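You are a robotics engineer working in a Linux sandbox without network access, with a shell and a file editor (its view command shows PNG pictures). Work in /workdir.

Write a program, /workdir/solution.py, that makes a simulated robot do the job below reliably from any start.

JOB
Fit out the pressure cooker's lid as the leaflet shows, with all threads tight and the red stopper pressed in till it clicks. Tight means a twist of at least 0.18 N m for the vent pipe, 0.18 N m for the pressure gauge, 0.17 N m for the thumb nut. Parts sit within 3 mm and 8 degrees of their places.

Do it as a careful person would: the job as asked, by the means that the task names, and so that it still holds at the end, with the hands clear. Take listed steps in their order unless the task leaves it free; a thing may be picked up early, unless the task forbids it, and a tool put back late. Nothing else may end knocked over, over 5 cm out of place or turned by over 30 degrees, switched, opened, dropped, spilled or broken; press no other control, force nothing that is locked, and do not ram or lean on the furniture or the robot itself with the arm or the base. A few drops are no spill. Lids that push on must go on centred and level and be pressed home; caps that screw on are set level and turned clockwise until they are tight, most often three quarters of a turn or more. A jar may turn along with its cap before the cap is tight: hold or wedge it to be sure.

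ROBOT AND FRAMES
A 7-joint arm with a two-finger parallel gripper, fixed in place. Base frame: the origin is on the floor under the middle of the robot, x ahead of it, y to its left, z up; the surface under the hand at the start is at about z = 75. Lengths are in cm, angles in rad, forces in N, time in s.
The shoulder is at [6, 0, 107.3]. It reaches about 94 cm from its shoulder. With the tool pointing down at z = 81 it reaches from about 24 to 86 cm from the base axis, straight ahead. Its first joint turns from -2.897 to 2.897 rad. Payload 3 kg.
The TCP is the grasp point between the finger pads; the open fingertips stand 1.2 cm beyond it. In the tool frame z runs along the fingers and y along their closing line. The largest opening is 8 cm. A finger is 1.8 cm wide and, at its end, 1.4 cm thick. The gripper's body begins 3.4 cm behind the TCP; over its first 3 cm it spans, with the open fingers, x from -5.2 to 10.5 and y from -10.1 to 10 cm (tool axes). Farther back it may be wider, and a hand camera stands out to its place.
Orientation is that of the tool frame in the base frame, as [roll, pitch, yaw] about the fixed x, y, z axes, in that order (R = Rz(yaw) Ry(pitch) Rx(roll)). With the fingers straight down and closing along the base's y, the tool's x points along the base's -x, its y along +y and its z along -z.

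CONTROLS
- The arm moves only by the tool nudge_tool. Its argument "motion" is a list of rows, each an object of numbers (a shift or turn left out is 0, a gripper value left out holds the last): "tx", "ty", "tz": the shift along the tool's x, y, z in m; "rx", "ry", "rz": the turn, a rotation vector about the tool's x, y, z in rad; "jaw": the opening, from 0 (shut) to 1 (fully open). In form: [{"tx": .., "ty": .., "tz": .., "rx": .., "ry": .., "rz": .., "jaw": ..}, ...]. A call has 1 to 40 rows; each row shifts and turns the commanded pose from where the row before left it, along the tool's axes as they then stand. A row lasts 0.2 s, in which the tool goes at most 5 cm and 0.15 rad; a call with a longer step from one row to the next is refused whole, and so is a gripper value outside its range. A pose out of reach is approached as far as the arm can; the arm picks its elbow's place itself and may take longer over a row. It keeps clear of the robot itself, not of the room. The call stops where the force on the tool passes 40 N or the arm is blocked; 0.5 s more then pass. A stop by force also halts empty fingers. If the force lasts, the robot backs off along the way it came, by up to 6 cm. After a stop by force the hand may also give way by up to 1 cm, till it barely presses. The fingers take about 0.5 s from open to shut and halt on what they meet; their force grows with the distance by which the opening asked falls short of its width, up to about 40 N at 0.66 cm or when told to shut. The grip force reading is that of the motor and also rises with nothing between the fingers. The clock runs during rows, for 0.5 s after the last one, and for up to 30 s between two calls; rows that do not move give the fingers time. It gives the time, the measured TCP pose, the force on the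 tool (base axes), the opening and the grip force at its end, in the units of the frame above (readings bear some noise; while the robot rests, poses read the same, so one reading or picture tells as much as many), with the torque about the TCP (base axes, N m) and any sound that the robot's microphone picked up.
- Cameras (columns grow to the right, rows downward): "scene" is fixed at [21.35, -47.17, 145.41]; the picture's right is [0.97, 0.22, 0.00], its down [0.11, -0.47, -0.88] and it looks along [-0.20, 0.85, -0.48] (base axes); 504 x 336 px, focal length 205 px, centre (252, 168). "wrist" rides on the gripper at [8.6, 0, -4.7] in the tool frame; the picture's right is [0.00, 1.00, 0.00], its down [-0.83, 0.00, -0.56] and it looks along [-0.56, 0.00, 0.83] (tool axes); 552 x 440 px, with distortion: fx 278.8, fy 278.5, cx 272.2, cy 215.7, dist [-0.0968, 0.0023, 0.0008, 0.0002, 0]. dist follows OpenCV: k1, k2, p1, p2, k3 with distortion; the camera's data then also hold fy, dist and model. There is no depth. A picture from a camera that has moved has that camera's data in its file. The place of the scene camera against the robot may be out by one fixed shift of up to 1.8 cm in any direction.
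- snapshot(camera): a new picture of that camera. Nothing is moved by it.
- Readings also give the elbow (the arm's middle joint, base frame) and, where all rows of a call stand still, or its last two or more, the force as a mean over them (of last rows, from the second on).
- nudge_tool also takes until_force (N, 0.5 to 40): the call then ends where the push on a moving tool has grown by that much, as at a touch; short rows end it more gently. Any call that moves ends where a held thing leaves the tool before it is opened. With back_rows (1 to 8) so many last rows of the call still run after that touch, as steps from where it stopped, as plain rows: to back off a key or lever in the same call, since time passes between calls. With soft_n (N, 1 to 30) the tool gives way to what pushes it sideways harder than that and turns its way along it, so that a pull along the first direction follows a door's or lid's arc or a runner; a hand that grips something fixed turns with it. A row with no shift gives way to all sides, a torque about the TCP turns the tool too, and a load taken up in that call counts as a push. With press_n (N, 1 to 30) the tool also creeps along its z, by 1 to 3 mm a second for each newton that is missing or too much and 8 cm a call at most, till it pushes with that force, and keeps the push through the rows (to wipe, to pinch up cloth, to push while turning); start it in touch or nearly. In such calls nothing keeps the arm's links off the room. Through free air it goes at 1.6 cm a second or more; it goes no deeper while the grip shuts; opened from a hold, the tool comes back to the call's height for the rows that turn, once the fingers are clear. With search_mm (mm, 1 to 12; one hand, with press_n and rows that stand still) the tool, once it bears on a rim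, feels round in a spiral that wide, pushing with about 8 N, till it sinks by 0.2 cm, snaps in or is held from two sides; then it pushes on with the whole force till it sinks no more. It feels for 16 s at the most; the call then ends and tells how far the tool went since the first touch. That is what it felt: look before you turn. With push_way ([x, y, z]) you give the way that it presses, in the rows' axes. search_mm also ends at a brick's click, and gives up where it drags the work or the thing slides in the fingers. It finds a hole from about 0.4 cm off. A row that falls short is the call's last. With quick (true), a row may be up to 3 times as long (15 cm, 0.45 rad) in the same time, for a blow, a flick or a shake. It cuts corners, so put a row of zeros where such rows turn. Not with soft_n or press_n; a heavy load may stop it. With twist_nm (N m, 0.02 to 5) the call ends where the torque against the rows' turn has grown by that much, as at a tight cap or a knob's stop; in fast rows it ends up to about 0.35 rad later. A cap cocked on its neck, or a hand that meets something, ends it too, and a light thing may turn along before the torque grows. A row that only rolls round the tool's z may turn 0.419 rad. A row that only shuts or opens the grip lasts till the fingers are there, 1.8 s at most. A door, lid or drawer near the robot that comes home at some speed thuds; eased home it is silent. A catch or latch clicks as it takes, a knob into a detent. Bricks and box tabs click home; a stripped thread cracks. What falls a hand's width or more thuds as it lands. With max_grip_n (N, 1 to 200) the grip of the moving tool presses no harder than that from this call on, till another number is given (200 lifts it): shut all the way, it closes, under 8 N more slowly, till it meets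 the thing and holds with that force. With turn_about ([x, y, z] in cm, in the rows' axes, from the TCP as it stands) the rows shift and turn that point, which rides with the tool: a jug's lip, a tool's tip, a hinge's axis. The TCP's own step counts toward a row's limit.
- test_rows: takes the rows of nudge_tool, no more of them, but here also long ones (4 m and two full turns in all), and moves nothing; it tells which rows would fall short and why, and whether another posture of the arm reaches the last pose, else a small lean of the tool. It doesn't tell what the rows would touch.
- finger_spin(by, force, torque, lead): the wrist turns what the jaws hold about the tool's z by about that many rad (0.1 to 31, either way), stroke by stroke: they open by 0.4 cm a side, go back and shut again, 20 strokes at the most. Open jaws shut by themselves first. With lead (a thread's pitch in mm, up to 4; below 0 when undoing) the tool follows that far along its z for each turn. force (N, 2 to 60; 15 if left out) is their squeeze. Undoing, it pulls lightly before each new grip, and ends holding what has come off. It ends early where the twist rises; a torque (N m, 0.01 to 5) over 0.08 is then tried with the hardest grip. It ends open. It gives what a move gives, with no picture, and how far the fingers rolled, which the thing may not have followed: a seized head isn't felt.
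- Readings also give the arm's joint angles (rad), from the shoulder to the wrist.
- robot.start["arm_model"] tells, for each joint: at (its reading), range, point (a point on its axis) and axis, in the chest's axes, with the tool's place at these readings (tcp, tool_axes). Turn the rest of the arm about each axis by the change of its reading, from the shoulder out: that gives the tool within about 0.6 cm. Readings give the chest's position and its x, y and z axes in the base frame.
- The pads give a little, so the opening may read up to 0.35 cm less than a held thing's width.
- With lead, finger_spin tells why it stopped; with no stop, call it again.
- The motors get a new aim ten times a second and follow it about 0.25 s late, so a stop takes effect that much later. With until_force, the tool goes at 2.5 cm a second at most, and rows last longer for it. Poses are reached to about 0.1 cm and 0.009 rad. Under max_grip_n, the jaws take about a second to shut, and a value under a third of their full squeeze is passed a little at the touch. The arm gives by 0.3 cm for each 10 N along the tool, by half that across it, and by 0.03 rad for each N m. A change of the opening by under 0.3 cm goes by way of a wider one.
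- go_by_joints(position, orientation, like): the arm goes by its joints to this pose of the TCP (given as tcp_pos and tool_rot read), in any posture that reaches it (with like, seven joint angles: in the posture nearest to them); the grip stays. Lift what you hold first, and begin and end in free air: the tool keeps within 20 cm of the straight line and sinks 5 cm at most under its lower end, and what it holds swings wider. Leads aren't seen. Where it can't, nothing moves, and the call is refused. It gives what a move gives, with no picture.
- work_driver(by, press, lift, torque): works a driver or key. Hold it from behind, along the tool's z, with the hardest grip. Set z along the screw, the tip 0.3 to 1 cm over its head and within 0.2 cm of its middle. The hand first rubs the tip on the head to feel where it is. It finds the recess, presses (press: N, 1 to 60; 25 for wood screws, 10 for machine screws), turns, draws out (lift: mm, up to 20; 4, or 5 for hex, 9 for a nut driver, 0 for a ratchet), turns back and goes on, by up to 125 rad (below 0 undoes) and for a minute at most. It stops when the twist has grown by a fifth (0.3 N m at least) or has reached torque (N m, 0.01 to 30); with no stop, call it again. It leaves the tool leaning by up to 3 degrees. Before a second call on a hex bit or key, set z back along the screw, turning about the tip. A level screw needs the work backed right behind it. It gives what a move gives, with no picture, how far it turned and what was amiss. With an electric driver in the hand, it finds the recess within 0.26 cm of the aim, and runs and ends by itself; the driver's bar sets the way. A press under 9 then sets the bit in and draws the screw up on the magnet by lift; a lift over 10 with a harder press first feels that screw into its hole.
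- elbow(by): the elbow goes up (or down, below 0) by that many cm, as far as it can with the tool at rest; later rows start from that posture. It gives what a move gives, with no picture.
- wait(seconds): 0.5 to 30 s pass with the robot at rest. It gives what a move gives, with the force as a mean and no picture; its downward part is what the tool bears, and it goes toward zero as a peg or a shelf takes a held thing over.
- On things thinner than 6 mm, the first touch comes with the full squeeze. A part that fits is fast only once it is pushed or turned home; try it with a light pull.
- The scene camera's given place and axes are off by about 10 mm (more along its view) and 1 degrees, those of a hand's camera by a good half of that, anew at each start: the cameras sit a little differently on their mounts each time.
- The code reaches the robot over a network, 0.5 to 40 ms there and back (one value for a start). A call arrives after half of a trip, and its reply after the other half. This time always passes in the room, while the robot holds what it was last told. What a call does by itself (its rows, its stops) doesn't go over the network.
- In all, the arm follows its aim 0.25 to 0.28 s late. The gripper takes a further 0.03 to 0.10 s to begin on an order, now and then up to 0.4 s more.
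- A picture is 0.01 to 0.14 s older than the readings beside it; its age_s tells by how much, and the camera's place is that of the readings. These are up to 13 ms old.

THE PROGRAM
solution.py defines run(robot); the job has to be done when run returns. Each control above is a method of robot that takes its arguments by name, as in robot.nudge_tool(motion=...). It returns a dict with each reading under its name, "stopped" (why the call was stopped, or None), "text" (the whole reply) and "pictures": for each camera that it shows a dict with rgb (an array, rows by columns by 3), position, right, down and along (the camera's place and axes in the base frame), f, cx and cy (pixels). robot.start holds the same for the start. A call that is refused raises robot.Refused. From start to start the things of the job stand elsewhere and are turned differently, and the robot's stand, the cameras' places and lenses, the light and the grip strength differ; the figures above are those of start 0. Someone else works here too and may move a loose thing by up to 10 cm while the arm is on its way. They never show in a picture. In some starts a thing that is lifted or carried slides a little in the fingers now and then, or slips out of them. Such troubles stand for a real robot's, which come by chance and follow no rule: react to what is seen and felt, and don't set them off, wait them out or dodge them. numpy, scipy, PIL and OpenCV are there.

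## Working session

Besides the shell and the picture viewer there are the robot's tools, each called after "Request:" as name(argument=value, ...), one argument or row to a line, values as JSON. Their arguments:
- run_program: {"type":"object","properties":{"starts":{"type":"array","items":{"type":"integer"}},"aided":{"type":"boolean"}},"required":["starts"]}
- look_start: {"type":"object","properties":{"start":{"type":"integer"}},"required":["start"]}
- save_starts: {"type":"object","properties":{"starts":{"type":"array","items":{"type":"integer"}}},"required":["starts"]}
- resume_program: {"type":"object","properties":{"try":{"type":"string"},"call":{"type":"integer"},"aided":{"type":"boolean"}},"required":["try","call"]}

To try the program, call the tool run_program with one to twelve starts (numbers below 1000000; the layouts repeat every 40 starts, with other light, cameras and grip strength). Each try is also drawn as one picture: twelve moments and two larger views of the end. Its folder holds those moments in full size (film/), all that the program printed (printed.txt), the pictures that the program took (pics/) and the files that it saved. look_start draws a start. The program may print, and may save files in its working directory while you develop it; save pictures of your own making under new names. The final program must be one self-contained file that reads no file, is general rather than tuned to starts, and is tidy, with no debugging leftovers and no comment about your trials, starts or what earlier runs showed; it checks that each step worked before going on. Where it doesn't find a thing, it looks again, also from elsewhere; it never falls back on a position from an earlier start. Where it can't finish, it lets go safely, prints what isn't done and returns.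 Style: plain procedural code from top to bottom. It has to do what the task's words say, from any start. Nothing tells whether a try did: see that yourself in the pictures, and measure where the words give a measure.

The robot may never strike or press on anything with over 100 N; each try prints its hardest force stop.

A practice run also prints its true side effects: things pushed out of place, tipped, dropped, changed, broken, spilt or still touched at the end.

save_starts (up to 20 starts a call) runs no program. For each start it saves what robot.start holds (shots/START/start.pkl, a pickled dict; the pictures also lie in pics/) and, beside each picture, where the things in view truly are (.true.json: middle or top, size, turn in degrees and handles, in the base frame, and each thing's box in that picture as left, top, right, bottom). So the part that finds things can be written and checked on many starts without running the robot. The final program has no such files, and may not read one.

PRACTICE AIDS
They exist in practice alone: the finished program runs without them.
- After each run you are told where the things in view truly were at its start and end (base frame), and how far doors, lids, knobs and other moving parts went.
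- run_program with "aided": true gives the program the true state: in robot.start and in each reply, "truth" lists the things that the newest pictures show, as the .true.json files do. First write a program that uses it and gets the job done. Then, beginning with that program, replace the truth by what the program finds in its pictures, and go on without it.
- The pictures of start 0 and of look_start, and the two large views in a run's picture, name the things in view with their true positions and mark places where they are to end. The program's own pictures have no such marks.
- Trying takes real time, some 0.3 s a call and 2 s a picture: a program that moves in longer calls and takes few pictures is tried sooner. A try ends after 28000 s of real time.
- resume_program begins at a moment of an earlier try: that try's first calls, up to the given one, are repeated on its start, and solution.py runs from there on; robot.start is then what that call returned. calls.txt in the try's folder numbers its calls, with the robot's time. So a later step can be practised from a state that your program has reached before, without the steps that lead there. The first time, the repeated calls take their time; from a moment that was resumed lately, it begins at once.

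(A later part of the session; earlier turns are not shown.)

```bash
cd /workdir; cat src/s10_const.py src/s20_shapes.py src/s25_models.py
```

```text
"""Fit out a pressure cooker's lid.

The parts are found with the hand's camera, seated in the leaflet's order and made fast, and each is then looked over.
Lengths are in cm, angles in rad, forces in N and twists in N m. A pose is a 4 x 4 matrix in the base frame."""
import functools
import itertools

import cv2
import numpy as np
from scipy.spatial.transform import Rotation

UP = np.array([0.0, 0.0, 1.0])
DOWN = np.diag([-1.0, 1, -1])
CROSS = np.array([[0, 0, 0], [1.5, 0, 0], [-1.5, 0, 0], [0, 1.5, 0], [0, -1.5, 0]])

# The arm: the lengths of its links, its span from shoulder to wrist, and the travel of its last joint.
UPPER_ARM, FOREARM, FOREARM_KINK, WRIST_OFFSET, HAND_LENGTH, ARM_RADIUS = 32.66, 39.28, 0.212, 8.8, 20.7, 7.5
SHORTEST_SPAN, LONGEST_SPAN = 23.0, 71.7
WRIST_MIDDLE, WRIST_TRAVEL = 0.785, 2.78

# The hand, in the tool's frame. A finger's boxes are given from its pad outward, then along the tool.
WIDEST, FINGER_HALF, FINGER_TIP, FINGER_GAP = 8.0, 0.95, 1.2, 0.08
FINGER_BOXES = [(0, 1.4, -0.85, 1.0), (0.7, 2.1, -1.7, -0.85), (1.3, 2.8, -3.5, -1.7)]
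PALM_BOX = [[-2.1, -10.2, -9.5], [2.1, 10.2, -3.4]]
HAND_BOXES = [PALM_BOX, [[-3.2, -10.2, -9.5], [3.2, 10.2, -5]], [[-5.2, -1.8, -8.7], [-2, 1.8, -5]],
              [[7.7, -1.6, -9], [11.8, 1.6, -5.5]], [[3, -1.6, -11], [10, 1.6, -7.5]]]
HAND_RINGS = [(5, -10), (9.5, -12), (9.5, -16), (7, -21)]

# The hand's camera, and how far its true seat may be from the nominal one.
CAMERA_ON_TOOL = np.array([[0, -0.8266, -0.5628, 8.57], [1, 0, 0, 0], [0, -0.5628, 0.8266, -4.72], [0, 0, 0, 1]])
CAMERA_SLOPE = np.arctan2(0.8266, 0.5628)
MOUNT_SPREAD = [0.6, 0.6, 1.0, 0.015, 0.015, 0.015]

# Views of the lid (turn, distance, slope in degrees) and of the table (bearing from the lid in degrees, distance).
LID_VIEWS = [(0, 27, 66), (-1.6, 21, 56), (-0.5, 19, 46), (0.7, 21, 62), (1.8, 19, 48), (3.0, 22, 60)]
TABLE_VIEWS = [(0, 50), (-26, 50), (-52, 50), (-46, 76), (-27, 76), (-9, 76),
               (9, 76), (27, 76), (46, 76), (52, 50), (26, 50)]

# Seeing: steps along a line of sight, the faintest edge, and the share of edges that a match must meet.
RAY_STEPS = np.concatenate([[0.06, 0.14], np.arange(0.25, 2, 0.22), np.arange(2, 7, 0.45)])
EDGE_FLOOR = 3.0
LID_SEEN, FOUND, SURE = 0.42, 0.44, 0.55

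# The map of heights, and the height over the table that counts as taken wherever the hand travels.
SKIN_GAP, MAP_CELL, MAP_HALF, CLUTTER = 0.1, 0.15, 700, 4.7

# Handling: forces, the cost of a second grasp, the strokes that run a thread down, and the twists that end them.
GRIP_FORCE, HARDEST_GRIP, CLICK_FORCE, REGRASP_COST = 25, 200, 16, 5.0
STROKE_DEPTH, STROKE_GAP, LONGEST_STROKE, MOST_TURN = 0.7, 0.9, 3.0, 60
SEATING_TWIST, TWIST_MARGIN = 0.1, 0.055

# All that is learnt during a run.
state = {"mount": np.eye(4), "doubt": 0.7, "table": 75.0, "white": np.ones(3, np.float32),
         "lid": None, "stands": [], "parts": [], "grip": None, "heard": ""}


# ---------------------------------------------------------------- poses and shapes

def pose_of(axes, place):
    pose = np.eye(4)
    pose[:3, :3], pose[:3, 3] = axes, place
    return pose


def turn(vector):
    return cv2.Rodrigues(np.asarray(vector, float))[0]


def turn_between(a, b):
    """The smallest turn that takes the unit vector a to b."""
    axis = np.cross(a, b)
    if np.linalg.norm(axis) < 1e-9:
        return np.eye(3) if a @ b > 0 else turn(np.pi * unit(np.cross(a, [0.6, 0.8, 0.01])))
    return turn(unit(axis) * np.arctan2(np.linalg.norm(axis), a @ b))


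def unit(vector):
    return vector / (np.linalg.norm(vector, axis=-1, keepdims=True) + 1e-12)


def wrap(angle):
    return (angle + np.pi) % (2 * np.pi) - np.pi


def upright(place, yaw=0.0):
    return pose_of(turn([0, 0, yaw]), place)


def raised(pose, height):
    return pose_of(pose[:3, :3], pose[:3, 3] + height * UP)


def yaw_of(pose):
    return np.arctan2(pose[1, 0], pose[0, 0])


def tilt_of(pose):
    return np.arccos(np.clip(pose[2, 2], -1, 1))


def outof(pose, points):
    return np.asarray(points, float) @ pose[:3, :3].T + pose[:3, 3]


def into(pose, points):
    return (np.asarray(points, float) - pose[:3, 3]) @ pose[:3, :3]


def body(profile, at=(0, 0), half=(0, 0), solid=True, gap=0.17):
    """A profile of (radius, height) points swept round a rectangle of the given half sides."""
    profile, at, half = np.array(profile, float), np.array(at, float), np.array(half, float)
    steps = np.diff(profile, axis=0)
    normals = unit(np.column_stack([steps[:, 1], -steps[:, 0]]))
    rims = []
    for i in range(1, len(profile) - 1):
        radius, height = profile[i]
        count = 4 * int(np.clip(round(radius * np.pi / 2 / gap), 3, 50))
        angles = (np.arange(count) + 0.5) * 2 * np.pi / count
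        out = np.column_stack([np.cos(angles), np.sin(angles)])
        base = np.sign(out) * half
        for k in np.flatnonzero(half):
            count = int(half[k] / gap) + 1
            along = np.outer(np.linspace(-1, 1, count + 2)[1:-1], half * np.eye(2)[k])
            for side in (np.eye(2)[1 - k], -np.eye(2)[1 - k]):
                out = np.vstack([out, np.tile(side, (count, 1))])
                base = np.vstack([base, along + side * half])
        before, after = normals[i - 1], normals[i]
        convex = before[0] * after[1] - before[1] * after[0] > 0
        fixed = [height, *before, *after, convex, before @ after < 0.95 and
                 min(np.linalg.norm(steps[i - 1:i + 1], axis=1)) > 0.25]
        rims.append(np.column_stack([at + base + radius * out, out, np.tile(fixed, (len(out), 1))]))
    walls = [(*(profile[i] + steps[i] * t), *normals[i], *steps[i]) for i in range(len(steps))
             if steps[i, 1] > 0.25
             for t in np.linspace(0, 1, int(steps[i, 1] / gap) + 3)[1:-1]]
    rising = np.flatnonzero(steps[:, 1] > 0)
    outer = np.vstack([profile[[i, i + 1]] for i in rising]) if solid else None
    return {"at": at, "half": half, "rims": np.vstack(rims), "outer": outer, "profile": profile,
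            "walls": np.array(walls).reshape(-1, 6)}


def hole(radius, height, at=(0, 0)):
    return body([(radius + 1, height), (radius, height), (radius, height - 1)], at, solid=False, gap=0.12)


def moved(shape, shift):
    """The shape shifted within its own frame."""
    x, y, z = shift
    return [{"at": part["at"] + [x, y], "half": part["half"], "profile": part["profile"] + [0, z],
             "outer": None if part["outer"] is None else part["outer"] + [0, z],
             "rims": part["rims"] + np.pad([x, y, 0, 0, z], (0, 6)), "walls": part["walls"] + [0, z, 0, 0, 0, 0]}
            for part in shape]


def inside(shape, points, grow=0.0):
    """Which of the points (in the shape's own frame) lie within it."""
    hit = np.zeros(points.shape[:-1], bool)
    for part in shape:
        if part["outer"] is None:
            continue
        radii, heights = part["outer"].T
        near = (points[..., 2] > heights[0] - grow) & (points[..., 2] < heights[-1] + grow)
        some = points[near]
        off = np.maximum(np.abs(some[:, :2] - part["at"]) - part["half"], 0)
        hit[near] |= np.hypot(*off.T) < np.interp(some[:, 2], heights, radii) + grow
    return hit


def ring_of(part, radius, height, count):
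    angles = (np.arange(count) + 0.5) * 2 * np.pi / count
    out = np.column_stack([np.cos(angles), np.sin(angles)])
    return np.column_stack([part["at"] + np.sign(out) * part["half"] + radius * out, np.full(count, height)])


def pieces_of(shape):
    """The corners of the convex pieces that make up a shape."""
    for part in shape:
        if "pieces" not in part:
            pairs = [] if part["outer"] is None else part["outer"].reshape(-1, 2, 2)
            part["pieces"] = [np.vstack([ring_of(part, *end, 20) for end in pair]) for pair in pairs]
    return [piece for part in shape for piece in part["pieces"]]


def ball_of(shape):
    """The middle and radius of a ball round a shape."""
    corners = np.vstack(pieces_of(shape))
    middle = (corners.min(axis=0) + corners.max(axis=0)) / 2
    return middle, np.linalg.norm(corners - middle, axis=1).max()


def edges_of(shape, eye):
    """All edge points of a shape with their directions, and which of them show from the eye."""
    points, ways, shown = [], [], []
    for part in shape:
        rims, walls = part["rims"], part["walls"]
        point, out = rims[:, [0, 1, 4]], rims[:, 2:4]
        sight = eye - point
        level = np.sum(sight[:, :2] * out, axis=1)
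        first = rims[:, 5] * level + rims[:, 6] * sight[:, 2] > 0
        second = rims[:, 7] * level + rims[:, 8] * sight[:, 2] > 0
        points.append(point)
        ways.append(np.column_stack([-out[:, 1], out[:, 0], np.zeros(len(out))]))
        shown.append((first != second) & (rims[:, 9] > 0) | first & second & (rims[:, 10] > 0))
        radius, height, across, up, widen, rise = walls.T
        for side in (1, -1):
            corner = np.tile(part["at"], (len(walls), 1))
            for _ in range(2):
                sight = eye[:2] - corner
                cosine = (radius - up * (eye[2] - height) / across) / (np.hypot(*sight.T) + 1e-9)
                angle = np.arctan2(sight[:, 1], sight[:, 0]) + side * np.arccos(np.clip(cosine, -1, 1))
                out = np.column_stack([np.cos(angle), np.sin(angle)])
                corner = part["at"] + np.sign(out) * part["half"]
            points.append(np.column_stack([corner + radius[:, None] * out, height]))
            ways.append(unit(np.column_stack([widen[:, None] * out, rise])))
            shown.append(np.abs(cosine) < 0.97)
    points, ways, shown = np.vstack(points), np.vstack(ways), np.concatenate(shown)
    rays = points[shown, None] + unit(eye - points[shown])[:, None] * RAY_STEPS[:, None]
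    shown[shown] = ~inside(shape, rays, -0.015).any(axis=1)
    return points, ways, shown


# ---------------------------------------------------------------- the things of the job

def peg(radius, low, high, at=(0, 0), gap=0.17):
    return body([(radius + 1, low), (radius, low), (radius, high), (0, high)], at, gap=gap)


def socket(radius, bore, low, high, at):
    return body([(radius + 1, low), (radius, low), (radius, high), (bore, high), (bore, low)], at)


def block(half_x, half_y, low, high, at=(0, 0), gap=0.5):
    return body([(0, low), (0.02, low), (0.02, high), (0, high)], at, (half_x - 0.02, half_y - 0.02), gap=gap)


def mushroom(stem, head, neck, height, bevel, gap):
    return body([(0, 0), (stem - 0.1, 0), (stem, 0.1), (stem, neck), (head, neck), (head, height - bevel),
                 (head - bevel, height), (0, height)], gap=gap)


def strip(radius, height):
    return [body([(0, 0), (radius, 0), (radius, height), (0, height)], half=(STUD_X, 0), gap=0.3),
            hole(0.35, height, (-STUD_X, 0)), hole(0.35, height, (STUD_X, 0))]


# The lid's frame lies in the middle of its flat top, with y toward the two threaded bosses.
VENT, DIAL, RELIEF, LOCK = (-6.2, 5.8), (6.2, 5.8), (-5.0, -7.2), (5.0, -7.2)
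STUD_X, STUD_Y = 6.2, -1.0
LID_RADIUS, LID_FLAT, LID_SLOPE, LID_HEIGHT = 16.4, 12.2, 2.2, 3.8
LID_DISH = [body([(0, -LID_HEIGHT), (LID_RADIUS, -LID_HEIGHT), (LID_RADIUS, -LID_SLOPE), (LID_FLAT, 0), (0, 0)],
                 gap=0.6)]
LID_FITTINGS = ([body([(2.5, 0), (1.3, 0), (1.3, 0.38), (0.49, 0.38), (0.49, 1.88), (0, 1.88)], at)
                 for at in (VENT, DIAL)]
                + [peg(0.29, 0, 3.0, (x, STUD_Y)) for x in (-STUD_X, STUD_X)]
                + [socket(1.2, 0.72, 0, 1.12, RELIEF), socket(0.95, 0.52, 0, 2.02, LOCK)])

# Each part's frame lies in the middle of its foot, with z up along its axis.
SHAPES = {
    "washer": [body([(0.58, 0), (0.6, 0), (1.3, 0), (1.3, 0.6), (0.58, 0.6), (0.58, 0)])],
    "vent pipe": [body([(0.52, 1), (0.52, 0), (1.32, 0), (1.32, 1.55), (0.4, 1.55), (0.4, 3.68), (0.28, 3.8), (0, 3.8)],
                       gap=0.14)],
    "gauge": [mushroom(1.1, 2.39, 1.93, 3.4, 0.21, 0.22)],
    "stopper": [mushroom(0.59, 1.04, 1.1, 2.2, 0.1, 0.13)],
    "lock pin": [mushroom(0.39, 0.79, 2.1, 3.3, 0.08, 0.12)],
    "heat shield": strip(1.58, 0.8),
    "handle": strip(1.28, 0.9) + [block(0.47, 0.8, 0.9, 3.5, (x, 0), 0.3) for x in (-2.7, 2.7)]
    + [body([(0, 3.5), (0.2, 3.5), (0.34, 3.64), (0.34, 4.79), (0.2, 4.93), (0, 4.93)], half=(2.91, 0.72), gap=0.3)],
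    "thumb nut": [body([(0.32, 1), (0.32, 0), (1.15, 0), (1.15, 1.4), (0.32, 1.4), (0.32, 0.4)], gap=0.14)],
    "weight": [body([(0, 0), (1.6, 0), (1.6, 2.81), (1.41, 3.0), (0, 3.0)]),
               body([(1.9, 1.6), (1.6, 1.85), (1.62, 2.8)], solid=False)],
}

# A thumb nut takes its thread only with the countersunk face down: the radii of its hole there and on top.
NUT_COUNTERSINK, NUT_BORE = 0.41, 0.31

PAINTED = {"weight": [peg(1.6, 1.85, 3.0)], "lock pin": [peg(0.79, 2.1, 3.3)]}

# A board's frame lies on the table under its middle, with y toward its rail. The leaflet's lies in the middle
# of its foot; its edges are given by the foot's two ends and the slant of its sides.
BOARD = [block(10, 15, 0, 0.8), block(10, 0.4, 0.8, 3.0, (0, 14.6))]
VALVE_PEGS = [peg(0.45, 0.8, 1.6, (4.5, -3.5)), socket(1.1, 0.65, 0.8, 1.6, (4.5, 4.5)),
              socket(0.9, 0.45, 0.8, 2.2, (0, 10))]
LEAFLET_EDGES = [(-21, 0, 0.1), (21, 0, 0.1), (0, 13.5, 26.4)]
SHAPES.update({
    "lid": LID_DISH + LID_FITTINGS,
    "valve board": BOARD + VALVE_PEGS + [peg(radius, 0.8, top, (x, -11)) for x in (-4.5, 4.5)
                                         for radius, top in ((0.9, 1.7), (0.3, 2.2))],
    "handle board": BOARD + [peg(0.25, 0.8, 1.6, (x, -10.5)) for x in (-4, 4)] + [block(7, 1.2, 0.8, 1.8, (0, -3))],
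    "leaflet": [block(21.5, 2.5, 0, 9, (0, 2)), block(21.5, 2.3, 0, 18, (0, 6.7)), block(21.5, 5.5, 0, 27, (0, 14.4))],
})

# Hue (degrees) with its tolerance, and the least and most saturation.
PAINTS = {"red": (3, 5, 0.5, 2), "orange": (19, 2.5, 0.62, 2), "brass": (40, 4, 0.62, 2), "yellow": (46, 3, 0.55, 2),
          "green": (128, 10, 0.28, 2), "blue": (220, 10, 0.4, 2), "wood": (30, 5, 0.3, 2)}
PAINT_WEIGHT = 0.6

# For each part, the easiest to find first:
#   paint, size, tries: its colour, the size of that spot, and how many such spots to try
#   round, flips: whether its outline is the same when turned about its axis, and when upside down
#   grips: height, half height, width and turn of the places where it can be held
#   seat, mouth: the heights of its foot over the lid when seated and when it first meets what guides it
#   fall: how far it may be left to slide home by itself
#   thread, twist: how far it runs down a thread, and the twist that makes it tight
PARTS = {
    "heat shield": dict(paint="green", size=3.0, tries=3, round=False, flips=True, grips=[(0.4, 0.4, 3.16, 0)],
                        seat=0.0, mouth=3.0, fall=0.6, thread=0.0, twist=None),
    "handle": dict(paint="black", size=2.5, tries=3, round=False, flips=False,
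                   grips=[(4.2, 0.58, 2.16, 0), (4.2, 0.58, 6.5, np.pi / 2)],
                   seat=0.8, mouth=3.0, fall=0.6, thread=0.0, twist=None),
    "weight": dict(paint="blue", size=0.7, tries=3, round=True, flips=False, grips=[(1.9, 0.9, 3.2, 0)],
                   seat=3.0, mouth=4.78, fall=0.6, thread=0.0, twist=None),
    "stopper": dict(paint="red", size=0.6, tries=3, round=True, flips=False, grips=[(1.62, 0.5, 2.08, 0)],
                    seat=0.08, mouth=1.12, fall=0.5, thread=0.0, twist=None),
    "washer": dict(paint="orange", size=0.6, tries=4, round=True, flips=True, grips=[(0.3, 0.3, 2.6, 0)],
                   seat=0.38, mouth=1.88, fall=0.7, thread=0.0, twist=None),
    "gauge": dict(paint="dial", size=1.4, tries=6, round=True, flips=False, grips=[(2.56, 0.62, 4.78, 0)],
                  seat=0.98, mouth=1.88, fall=0.0, thread=0.48, twist=0.18),
    "lock pin": dict(paint="yellow", size=0.5, tries=3, round=True, flips=False, grips=[(2.66, 0.56, 1.58, 0)],
                     seat=0.03, mouth=2.02, fall=0.8, thread=0.0, twist=None),
    "thumb nut": dict(paint="brass", size=0.6, tries=10, round=True, flips=True, grips=[(0.7, 0.7, 2.3, 0)],
                      seat=1.7, mouth=3.0, fall=0.0, thread=0.6, twist=0.17),
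    "vent pipe": dict(paint="steel", size=0.7, tries=10, round=True, flips=False, grips=[(0.78, 0.77, 2.62, 0)],
                      seat=0.98, mouth=1.88, fall=0.0, thread=0.48, twist=0.18),
}
LEAFLET_STEPS = [("washer", VENT), ("washer", DIAL), ("vent pipe", VENT), ("gauge", DIAL), ("stopper", RELIEF),
                 ("lock pin", LOCK), ("heat shield", (0, STUD_Y)), ("handle", (0, STUD_Y)),
                 ("thumb nut", (-STUD_X, STUD_Y)), ("thumb nut", (STUD_X, STUD_Y)), ("weight", VENT)]
```

```bash
cd /workdir; cat src/s30_see.py src/s32_match.py src/s34_search.py
```

```text
# ---------------------------------------------------------------- pictures

def view_of(picture, opening):
    """A wrist picture with the camera's nominal pose and the tool's pose that goes with it."""
    left, _, right = np.linalg.svd(np.column_stack([picture[k] for k in ("right", "down", "along")]))
    nominal = pose_of(left @ right, picture["position"])
    return {"image": cv2.GaussianBlur(picture["rgb"].astype(np.float32), (0, 0), 0.6),
            "nominal": nominal, "tool": nominal @ np.linalg.inv(CAMERA_ON_TOOL), "opening": opening,
            "focal": np.array([picture["f"], picture.get("fy", picture["f"])]),
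            "centre": np.array([picture["cx"], picture["cy"]]),
            "lens": np.array(picture.get("dist", np.zeros(5)), float)}


def camera_of(view):
    return view["nominal"] @ state["mount"]


def to_pixels(view, local):
    """Pixels of points in the camera's frame; points out of sight land far outside the picture."""
    depth = np.maximum(local[..., 2], 1e-3)
    x, y = local[..., 0] / depth, local[..., 1] / depth
    r2 = np.minimum(x * x + y * y, 3.0)
    k1, k2, p1, p2, k3 = view["lens"]
    gain = 1 + r2 * (k1 + r2 * (k2 + r2 * k3))
    bent = np.stack([x * gain + 2 * p1 * x * y + p2 * (r2 + 2 * x * x),
                     y * gain + 2 * p2 * x * y + p1 * (r2 + 2 * y * y)], axis=-1)
    return np.clip(bent * view["focal"] + view["centre"], -5000, 5000)


def project(view, points):
    return to_pixels(view, into(camera_of(view), points))


def rays_of(view, pixels):
    matrix = np.array([[view["focal"][0], 0, view["centre"][0]], [0, view["focal"][1], view["centre"][1]], [0, 0, 1]])
    flat = cv2.undistortPoints(np.asarray(pixels, float).reshape(-1, 1, 2), matrix, view["lens"])[:, 0]
    return unit(np.column_stack([flat, np.ones(len(flat))])) @ camera_of(view)[:3, :3].T


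def sample(image, pixels):
    """The picture's values at an array of pixels of any shape."""
    flat = pixels.reshape(-1, 2).astype(np.float32)
    padded = np.zeros((len(flat) // 1024 + 1, 1024, 2), np.float32)
    padded.reshape(-1, 2)[:len(flat)] = flat
    values = cv2.remap(image, padded, None, cv2.INTER_LINEAR, borderMode=cv2.BORDER_REPLICATE)
    return values.reshape(-1, *image.shape[2:])[:len(flat)].reshape(pixels.shape[:-1] + image.shape[2:])


def finger_boxes(opening):
    boxes = []
    for near, far, low, high in FINGER_BOXES:
        for side in (1, -1):
            y = sorted([side * (opening / 2 + near), side * (opening / 2 + far)])
            boxes.append([[-FINGER_HALF, y[0], low], [FINGER_HALF, y[1], high]])
    return np.array(boxes)


def in_sight(view, points):
    """Which points lie in the picture with no finger, hand or held thing before them."""
    height, width = view["image"].shape[:2]
    pixels = project(view, points)
    clear = np.all((pixels > 3) & (pixels < [width - 4, height - 4]), axis=1)
    eye = into(view["tool"], camera_of(view)[:3, 3])
    ways = into(view["tool"], points) - eye + 1e-9
    boxes = np.concatenate([finger_boxes(view["opening"]), [PALM_BOX], view.get("held", np.zeros((0, 2, 3)))])
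    boxes = boxes + np.array([[-1], [1]]) * state["doubt"]
    crossings = (boxes[None] - eye) / ways[:, None, None]
    enter, leave = crossings.min(axis=2).max(axis=2), crossings.max(axis=2).min(axis=2)
    return clear & ~np.any((enter < leave) & (enter < 1) & (leave > 0), axis=1)


def outline(shape, pose, view, blockers=()):
    """The edge points that a view should show: places, pixels and normals in the picture."""
    eye = camera_of(view)[:3, 3]
    points, ways, shown = edges_of(shape, into(pose, eye))
    points, ways = outof(pose, points[shown]), ways[shown] @ pose[:3, :3].T
    keep = in_sight(view, points)
    for other, other_pose in blockers:
        rays = points[:, None] + unit(eye - points)[:, None] * RAY_STEPS[:, None]
        keep &= ~inside(other, into(other_pose, rays), 0.05).any(axis=1)
    points, ways = points[keep], ways[keep]
    pixels = project(view, points)
    along = unit(project(view, points + 0.02 * ways) - pixels)
    return points, pixels, np.column_stack([along[:, 1], -along[:, 0]])


def find_edges(view, pixels, normals, reach):
    """For each point the offset (pixels) of the likeliest edge along its normal, and that edge's weight."""
    offsets = np.arange(-reach - 1.5, reach + 1.6, 0.5)
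    along = np.column_stack([-normals[:, 1], normals[:, 0]])
    grid = (pixels[:, None, None] + offsets[:, None, None] * normals[:, None, None]
            + np.array([-1.0, 0, 1])[:, None] * along[:, None, None])
    values = sample(view["image"], grid)
    across = np.linalg.norm((values[:, 3:] - values[:, :-3]).mean(axis=2), axis=-1) / 1.5
    between = values[:, 1:-2] + values[:, 2:-1]
    lengthwise = np.linalg.norm(between[:, :, 2] - between[:, :, 0], axis=-1) / 4
    places = offsets[1:-2] + 0.25
    left, middle, right = across[:, :-2], across[:, 1:-1], across[:, 2:]
    weight = middle ** 2 / (middle ** 2 + 2 * lengthwise[:, 1:-1] ** 2 + EDGE_FLOOR ** 2)
    merit = (middle >= left) * (middle > right) * weight * np.sqrt(middle) * np.exp(-(places[1:-1] / reach) ** 2)
    best = np.arange(len(pixels)), merit.argmax(axis=1)
    shift = 0.25 * (left[best] - right[best]) / np.minimum(left[best] - 2 * middle[best] + right[best], -1e-6)
    return places[1:-1][best[1]] + np.clip(shift, -0.25, 0.25), weight[best] * (merit[best] > 0)


def shifted(pose, step):
    return pose_of(turn(step[3:]) @ pose[:3, :3], pose[:3, 3] + step[:3])


def edge_equations(shape, pose, view, reach, blockers):
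    """Edge offsets, their weights, and their slopes against the thing's pose and the camera's mount."""
    points, pixels, normals = outline(shape, pose, view, blockers)
    if len(points) < 4:
        return np.zeros(0), np.zeros(0), np.zeros((0, 12))
    offset, weight = find_edges(view, pixels, normals, reach)
    camera = camera_of(view)
    local = into(camera, points)
    slope = np.column_stack([np.sum((to_pixels(view, local + 1e-3 * axis) - pixels) * normals, axis=1) * 1e3
                             for axis in np.eye(3)])
    world = slope @ camera[:3, :3].T
    return offset, weight, np.hstack([world, np.cross(points - pose[:3, 3], world), -slope, -np.cross(local, slope)])


def fit(shape, pose, views, spread, reaches=(5, 4, 3, 2, 2), blockers=(), mount=False, axes=np.eye(3)):
    """Move a shape till its edges lie on those of the views; gives the pose and the share of edges met.

    spread holds how far it may shift along and turn about the given axes. With mount, the camera's
    seat on the hand is fitted too."""
    count = 12 if mount else 6
    frame = np.kron(np.eye(2), axes)
    prior = np.zeros((12, 12))
    prior[:6, :6] = frame @ np.diag(np.square(spread) ** -1.0) @ frame.T
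    prior[6:, 6:] = np.diag(np.square(MOUNT_SPREAD) ** -1.0)
    prior, so_far, support = prior[:count, :count], np.zeros(count), 0.0
    for reach in reaches:
        found = [edge_equations(shape, pose, view, reach, blockers) for view in views]
        offset, weight, slopes = (np.concatenate(column) for column in zip(*found))
        if len(offset) < 8:
            return pose, 0.0
        slopes, step = slopes[:, :count], np.zeros(count)
        for scale in (0.6, 0.4, 0.25, 0.25):
            trust = weight / (1 + ((offset - slopes @ step) / (scale * reach)) ** 2) ** 2
            step = np.linalg.solve(slopes.T @ (slopes * trust[:, None]) + prior,
                                   slopes.T @ (trust * offset) - prior @ so_far)
        support = np.mean(weight * np.exp(-((offset - slopes @ step) / 1.2) ** 2))
        pose, so_far = shifted(pose, step[:6]), so_far + step
        if mount:
            state["mount"] = state["mount"] @ pose_of(turn(step[9:]), step[6:9])
    return pose, support


# ---------------------------------------------------------------- finding the lid

def grain_of(image):
    """How clearly, and which way, an edge runs at each pixel (with the angle doubled)."""
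    image = np.sqrt(image + 6) * 20
    dx, dy = (cv2.Sobel(image, cv2.CV_32F, *order, scale=1 / 8) for order in ((1, 0), (0, 1)))
    xx, yy, xy = (dx * dx).mean(axis=2), (dy * dy).mean(axis=2), (dx * dy).mean(axis=2)
    return np.dstack([xx - yy, 2 * xy]) / (xx + yy + EDGE_FLOOR ** 2)[..., None]


def in_picture(view, pixels):
    """Which pixels lie in the picture and show something other than the fingers."""
    if "free" not in view:
        free = np.ones(view["image"].shape[:2], np.uint8)
        for box in np.concatenate([finger_boxes(view["opening"]), view.get("held", np.zeros((0, 2, 3)))]):
            corners = np.array(np.meshgrid(*(box + np.array([[-1], [1]]) * state["doubt"]).T)).reshape(3, -1).T
            cv2.fillConvexPoly(free, cv2.convexHull(project(view, outof(view["tool"], corners)).astype(np.int32)), 0)
        free[:3], free[-3:], free[:, :3], free[:, -3:] = 0, 0, 0, 0
        view["free"] = free.astype(np.float32)
    return sample(view["free"], pixels)


def edge_match(points, ways, view):
    """For each set of edge points (last axis but one): their summed agreement with the view, and how many show."""
    pixels = project(view, points)
    along = unit(project(view, points + 0.02 * ways) - pixels)
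    if "grain" not in view:
        view["grain"] = cv2.GaussianBlur(grain_of(view["image"]), (0, 0), 1.8)
    grain, shown = sample(view["grain"], pixels), in_picture(view, pixels)
    x, y = along[..., 0], along[..., 1]
    agreement = grain[..., 0] * (y ** 2 - x ** 2) - 2 * grain[..., 1] * x * y
    return (agreement * shown).sum(axis=-1), shown.sum(axis=-1)


def grid_about(place, reach, step):
    ticks = np.arange(-reach, reach + step / 2, step)
    return np.asarray(place, float) + np.array([(x, y, 0) for x in ticks for y in ticks])


def sweep(points, ways, shifts, views):
    """How well the edge points agree with the views after each of the shifts."""
    scores = []
    for some in np.array_split(shifts, len(shifts) * len(points) // 200000 + 1):
        total, count = np.sum([edge_match(points + some[:, None], ways, view) for view in views], axis=0)
        scores.append(total / (count + 0.2 * len(points)))
    return np.concatenate(scores)


def ground_point(view, pixel, height):
    eye, ray = camera_of(view)[:3, 3], rays_of(view, pixel)
    return eye + ray * ((height - eye[2]) / np.minimum(ray[:, 2:], -0.05))


def spot_lid(view, near=None):
    """The lid's place in one view from its two round edges, and the share of them that is met."""
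    angles = np.arange(48) * 2 * np.pi / 48
    out = np.column_stack([np.cos(angles), np.sin(angles), 0 * angles])
    points = np.vstack([out * LID_FLAT, out * LID_RADIUS - [0, 0, LID_SLOPE]])
    ways = np.tile(np.cross(UP, out), (2, 1))
    if near is None:
        shifts = grid_about(ground_point(view, view["centre"], state["table"] + LID_HEIGHT)[0], 45, 0.6)
    else:
        shifts = np.vstack([grid_about(near + rise * UP, 4.5, 0.3) for rise in np.arange(-3, 3.1, 0.5)])
    scores = sweep(points, ways, shifts, [view])
    return fit(LID_DISH, upright(shifts[scores.argmax()]), [view], [2, 2, 2, 1e-3, 1e-3, 1e-3], (6, 4, 3, 2))


def turn_lid(place, views, shape):
    """The lid's pose at this place, turned so that its fittings agree best with the views."""
    yaws = np.arange(0, 2 * np.pi, 0.02)
    scores = np.zeros(len(yaws))
    for first in range(0, len(yaws), 21):
        some = np.array([turn([0, 0, yaw]) for yaw in yaws[first:first + 21]])
        for view in views:
            points, ways, shown = edges_of(shape, into(upright(place, yaws[first + 10]), camera_of(view)[:3, 3]))
            points, ways = (edges[shown][::3] @ some.transpose(0, 2, 1) for edges in (points, ways))
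            scores[first:first + 21] += edge_match(points + place, ways, view)[0]
    return upright(place, yaws[scores.argmax()])


def calibrate(lid, views):
    """Fit the lid and the camera's seat on the hand to views from all round; gives the lid's pose and support."""
    state["mount"] = np.eye(4)
    slopes, places = [np.hstack([np.zeros((6, 3)), np.diag(0.15 / np.array(MOUNT_SPREAD))])], [np.zeros(6)]
    for view in views:
        seen, support = spot_lid(view, lid[:3, 3])
        axes, local = view["nominal"][:3, :3], into(view["nominal"], seen[:3, 3])
        slopes.append(support ** 2 * np.hstack([np.eye(3), -axes, -axes @ np.cross(np.eye(3), local).T]))
        places.append(support ** 2 * seen[:3, 3])
    first = np.linalg.lstsq(np.vstack(slopes), np.concatenate(places), rcond=None)[0]
    state["mount"], level = pose_of(turn(first[6:]), first[3:6]), [3, 3, 3, 1e-3, 1e-3]
    lid, _ = fit(LID_DISH, upright(first[:3]), views, level + [1e-3], (8, 6, 4, 3), mount=True)
    lid = turn_lid(lid[:3, 3], views, LID_FITTINGS)
    lid, _ = fit(LID_DISH + LID_FITTINGS, lid, views, level + [0.1], (4, 3, 3, 2, 2, 2), mount=True)
    return fit(LID_FITTINGS, lid, views, level + [0.1], (2,))


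# ---------------------------------------------------------------- finding the parts

def level_grid(centre, reach, cell):
    """The points of a level square about the centre; x grows with the columns and y with the rows."""
    ticks = np.arange(-round(reach / cell), round(reach / cell) + 1) * cell
    return np.dstack([*np.meshgrid(ticks, ticks), np.zeros((len(ticks), len(ticks)))]) + centre


def laid_out(view, grid):
    """A view laid onto a level grid, in true colours, and where it shows the room."""
    pixels = project(view, grid)
    return sample(view["image"], pixels) / state["white"], in_picture(view, pixels)


def paint_of(image, paint, cell):
    """How much each cell of a laid-out view looks like the paint, from 0 to 1."""
    hue, colour, light = cv2.split(cv2.cvtColor(image, cv2.COLOR_RGB2HSV))
    if paint in PAINTS:
        middle, width, least, most = PAINTS[paint]
        return (np.clip(2 - np.abs((hue - middle + 180) % 360 - 180) / width, 0, 1)
                * np.clip(np.minimum(colour / least, most / (colour + 1e-3)) * 4 - 3, 0, 1))
    light = np.log(light + 8)
    if paint in ("black", "dial"):
        window = np.ones((int(6 / cell) | 1,) * 2)
        contrast = cv2.morphologyEx(light, cv2.MORPH_BLACKHAT, window)
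        if paint == "dial":
            contrast = np.maximum(contrast, cv2.morphologyEx(light, cv2.MORPH_TOPHAT, window))
        return np.clip(contrast * 2 - 0.4, 0, 1) * np.clip(2 - colour / 0.25, 0, 1)
    dx, dy = (cv2.Sobel(light, cv2.CV_32F, *order, scale=0.125 / cell) for order in ((1, 0), (0, 1)))
    size = dx * dx + dy * dy + 0.06
    xx, yy, xy = (cv2.GaussianBlur(term / size, (0, 0), 0.9 / cell) for term in (dx * dx, dy * dy, dx * dy))
    return xx + yy - np.hypot(xx - yy, 2 * xy)


def seen_at_height(layer, view, centre, cell, rise, scaled=True):
    """A layer laid out at the centre's height, as it would lie so much higher."""
    eye = camera_of(view)[:3, 3] - centre
    gain, middle = eye[2] / (eye[2] - rise), (len(layer) - 1) / 2
    shift = (1 - gain) * (eye[:2] / cell + scaled * middle)
    matrix = np.column_stack([np.eye(2) * (gain if scaled else 1), shift])
    return cv2.warpAffine(layer, matrix, layer.shape[1::-1], flags=cv2.INTER_LINEAR | cv2.WARP_INVERSE_MAP)


def spots_of(paint, size, views, centre, reach, rises, cell=0.2):
    """Places where the views agree on a spot of the paint and size, the clearest first."""
    grid = level_grid(centre, reach, cell)
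    total = np.zeros((len(rises), *grid.shape[:2], 2), np.float32)
    for view in views:
        image, free = laid_out(view, grid)
        layer = paint_of(image, paint, cell)
        layer = cv2.GaussianBlur(layer, (0, 0), size / cell) - 0.7 * cv2.GaussianBlur(layer, (0, 0), 3 * size / cell)
        ways = unit(camera_of(view)[:3, 3] - grid)
        trust = (cv2.erode(free, np.ones((9, 9))) * ways[..., 2] ** 2).astype(np.float32)
        layer = np.dstack([np.sqrt(np.maximum(layer, 0)) * trust, trust])
        total += [seen_at_height(layer, view, centre, cell, rise) for rise in rises]
    votes = total[..., 0] / (total[..., 1] + 0.5)
    best = votes.max(axis=0)
    rows, columns = np.nonzero((best == cv2.dilate(best, np.ones((11, 11)))) & (best > 0.08))
    places = grid[rows, columns] + np.outer(np.array(rises)[votes.argmax(axis=0)[rows, columns]], UP)
    order = np.argsort(-best[rows, columns])
    return places[order], best[rows, columns][order]


def stencil(name, pose, view, centre, half, cell):
    """What a part should look like in a laid-out view: the run of its edges, and its paint."""
    shape, eye = SHAPES[name], camera_of(view)[:3, 3]

    def cells(points):
        points = outof(pose, points)
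        flat = eye + (points - eye) * ((centre[2] - eye[2]) / (points[:, 2:] - eye[2]))
        return (flat - centre)[:, :2] / cell + half

    points, ways, shown = edges_of(shape, into(pose, eye))
    at = cells(points[shown])
    along = unit(cells(points[shown] + 0.02 * ways[shown]) - at)
    layers = np.zeros((2 * half + 1, 2 * half + 1, 3), np.float32)
    columns, rows = np.clip(np.rint(at), 0, 2 * half).astype(int).T
    layers[rows, columns, :2] = np.column_stack([along[:, 1] ** 2 - along[:, 0] ** 2, -2 * along[:, 0] * along[:, 1]])
    count = np.count_nonzero(layers[..., 0])
    if PARTS[name]["paint"] in PAINTS:
        painted = np.zeros(layers.shape[:2], np.float32)
        for corners in pieces_of(PAINTED.get(name, shape)):
            cv2.fillConvexPoly(painted, cv2.convexHull(np.rint(cells(corners)).astype(np.int32)), 1.0)
        contrast = painted - cv2.GaussianBlur(painted, (0, 0), 0.3 / cell)
        layers[..., 2] = contrast * PAINT_WEIGHT * count / (np.sum(contrast * painted) + 1e-6)
    return layers, count


def search(name, centre, reach, turns, views):
    """The part's best place about the centre for each of the turns: poses and scores, the best first."""
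    middle, radius = ball_of(SHAPES[name])
    cell = 0.1 if radius < 4 else 0.16
    half, rises = int(radius * 1.35 / cell) + 5, np.arange(-1.2, 1.3, 0.2)
    span = round(reach / cell) + 10
    grid, fields = level_grid(centre, (span + half) * cell, cell), []
    for view in views:
        image, free = laid_out(view, grid)
        field = np.dstack([cv2.GaussianBlur(grain_of(image), (0, 0), 0.9), paint_of(image, PARTS[name]["paint"], cell)])
        fields.append(field * free[..., None])
    poses, scores = [], []
    for axes in turns:
        pose, total, counts = pose_of(axes, centre - axes @ middle), 0, 0
        for view, field in zip(views, fields):
            layers, count = stencil(name, pose, view, centre, half, cell)
            match = cv2.matchTemplate(field, layers, cv2.TM_CCORR)
            stack = np.array([seen_at_height(match, view, centre, cell, rise, False) for rise in rises])
            total += stack[:, 10:-10, 10:-10]
            counts += count
        level, row, column = np.unravel_index(total.argmax(), total.shape)
        pose[:3, 3] += [(column - span + 10) * cell, (row - span + 10) * cell, rises[level]]
        poses.append(pose)
        scores.append(total.max() / counts)
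    order = np.argsort(scores)[::-1]
    return np.array(poses)[order], np.array(scores)[order]


def turns_of(name):
    """Ways in which a part may stand or lie."""
    if not PARTS[name]["round"]:
        rolls = np.radians([0, 90, 180, 270])[:2 if PARTS[name]["flips"] else 4]
        return [turn([0, 0, yaw]) @ turn([roll, 0, 0]) for roll in rolls for yaw in np.radians(np.arange(0, 180, 5))]
    tilts = np.radians([0, 22, 45, 67, 90, 113, 135, 158, 180])[:5 if PARTS[name]["flips"] else 9]
    return [turn(tilt * heading(yaw)) for tilt in tilts
            for yaw in np.linspace(0, 2 * np.pi, int(17 * np.sin(tilt)) + 1, endpoint=False)]


def middle_of(name, pose):
    return outof(pose, ball_of(SHAPES[name])[0])


def afloat(name, pose):
    """How far a part in this pose would hang over, or sink into, whatever it should rest on."""
    skin = outof(pose, skin_of(name)[::5])
    gaps = skin[:, 2] - ground_at(state["floor"], skin)
    return max(gaps.min(), -np.percentile(gaps, 4), 0)


def slanted(name, pose, views):
    """A long part's level pose, pitched, rolled and turned as fits the views best."""
    for axis, span in ((1, 0.6), (0, 0.6), (2, 0.12), (1, 0.24)):
        way = (pose[:3, 0], unit(np.cross(UP, pose[:3, 0])), UP)[axis]
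        turns = [turn(angle * way) @ pose[:3, :3] for angle in np.linspace(-span, span, 9)]
        pose = search(name, middle_of(name, pose), 1.0, turns, views)[0][0]
    return pose


def sharpened(name, pose, views):
    """A part's pose made exact from a rough one, and the worth of its fit (0 to 1)."""
    for angle in (0.17, 0.08):
        turns = [pose[:3, :3] @ turn(angle * heading(yaw)) for yaw in np.arange(6) * np.pi / 3]
        pose = search(name, middle_of(name, pose), 0.3, [pose[:3, :3]] + turns, views)[0][0]
    pose, support = fit(SHAPES[name], pose, views, [1, 1, 1, 0.4, 0.4, 0.4], (4, 3, 3, 2, 2))
    score = search(name, middle_of(name, pose), 0, [pose[:3, :3]], views)[1][0]
    best = 1 + PAINT_WEIGHT if PARTS[name]["paint"] in PAINTS else 1
    return pose, (support + score) / (1 + best) - 0.4 * max(afloat(name, pose) - 0.2, 0)


def unlike(poses, count):
    """The first few of the poses whose axes point different ways."""
    picks = []
    for pose in poses:
        if len(picks) < count and all(pose[:3, 2] @ pick[:3, 2] < 0.9 for pick in picks):
            picks.append(pose)
    return picks


def recognise(name, centre, reach, views, guesses=()):
    """The pose in which a part near the centre fits the views best, and the worth of that fit."""
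    poses, scores = search(name, centre, reach, turns_of(name), views)
    scores = scores - [0.3 * max(afloat(name, pose) - 0.4, 0) - 0.05 * (pose[2, 2] > 0.99) for pose in poses]
    found = [sharpened(name, pose, views) for pose in [*unlike(poses[np.argsort(-scores)], 5), *guesses]]
    if not PARTS[name]["round"] and max(worth for _, worth in found) < SURE + 0.05:
        found += [sharpened(name, slanted(name, pose, views), views) for pose in unlike(poses, 5)]
    return max(found, key=lambda item: item[1])
```

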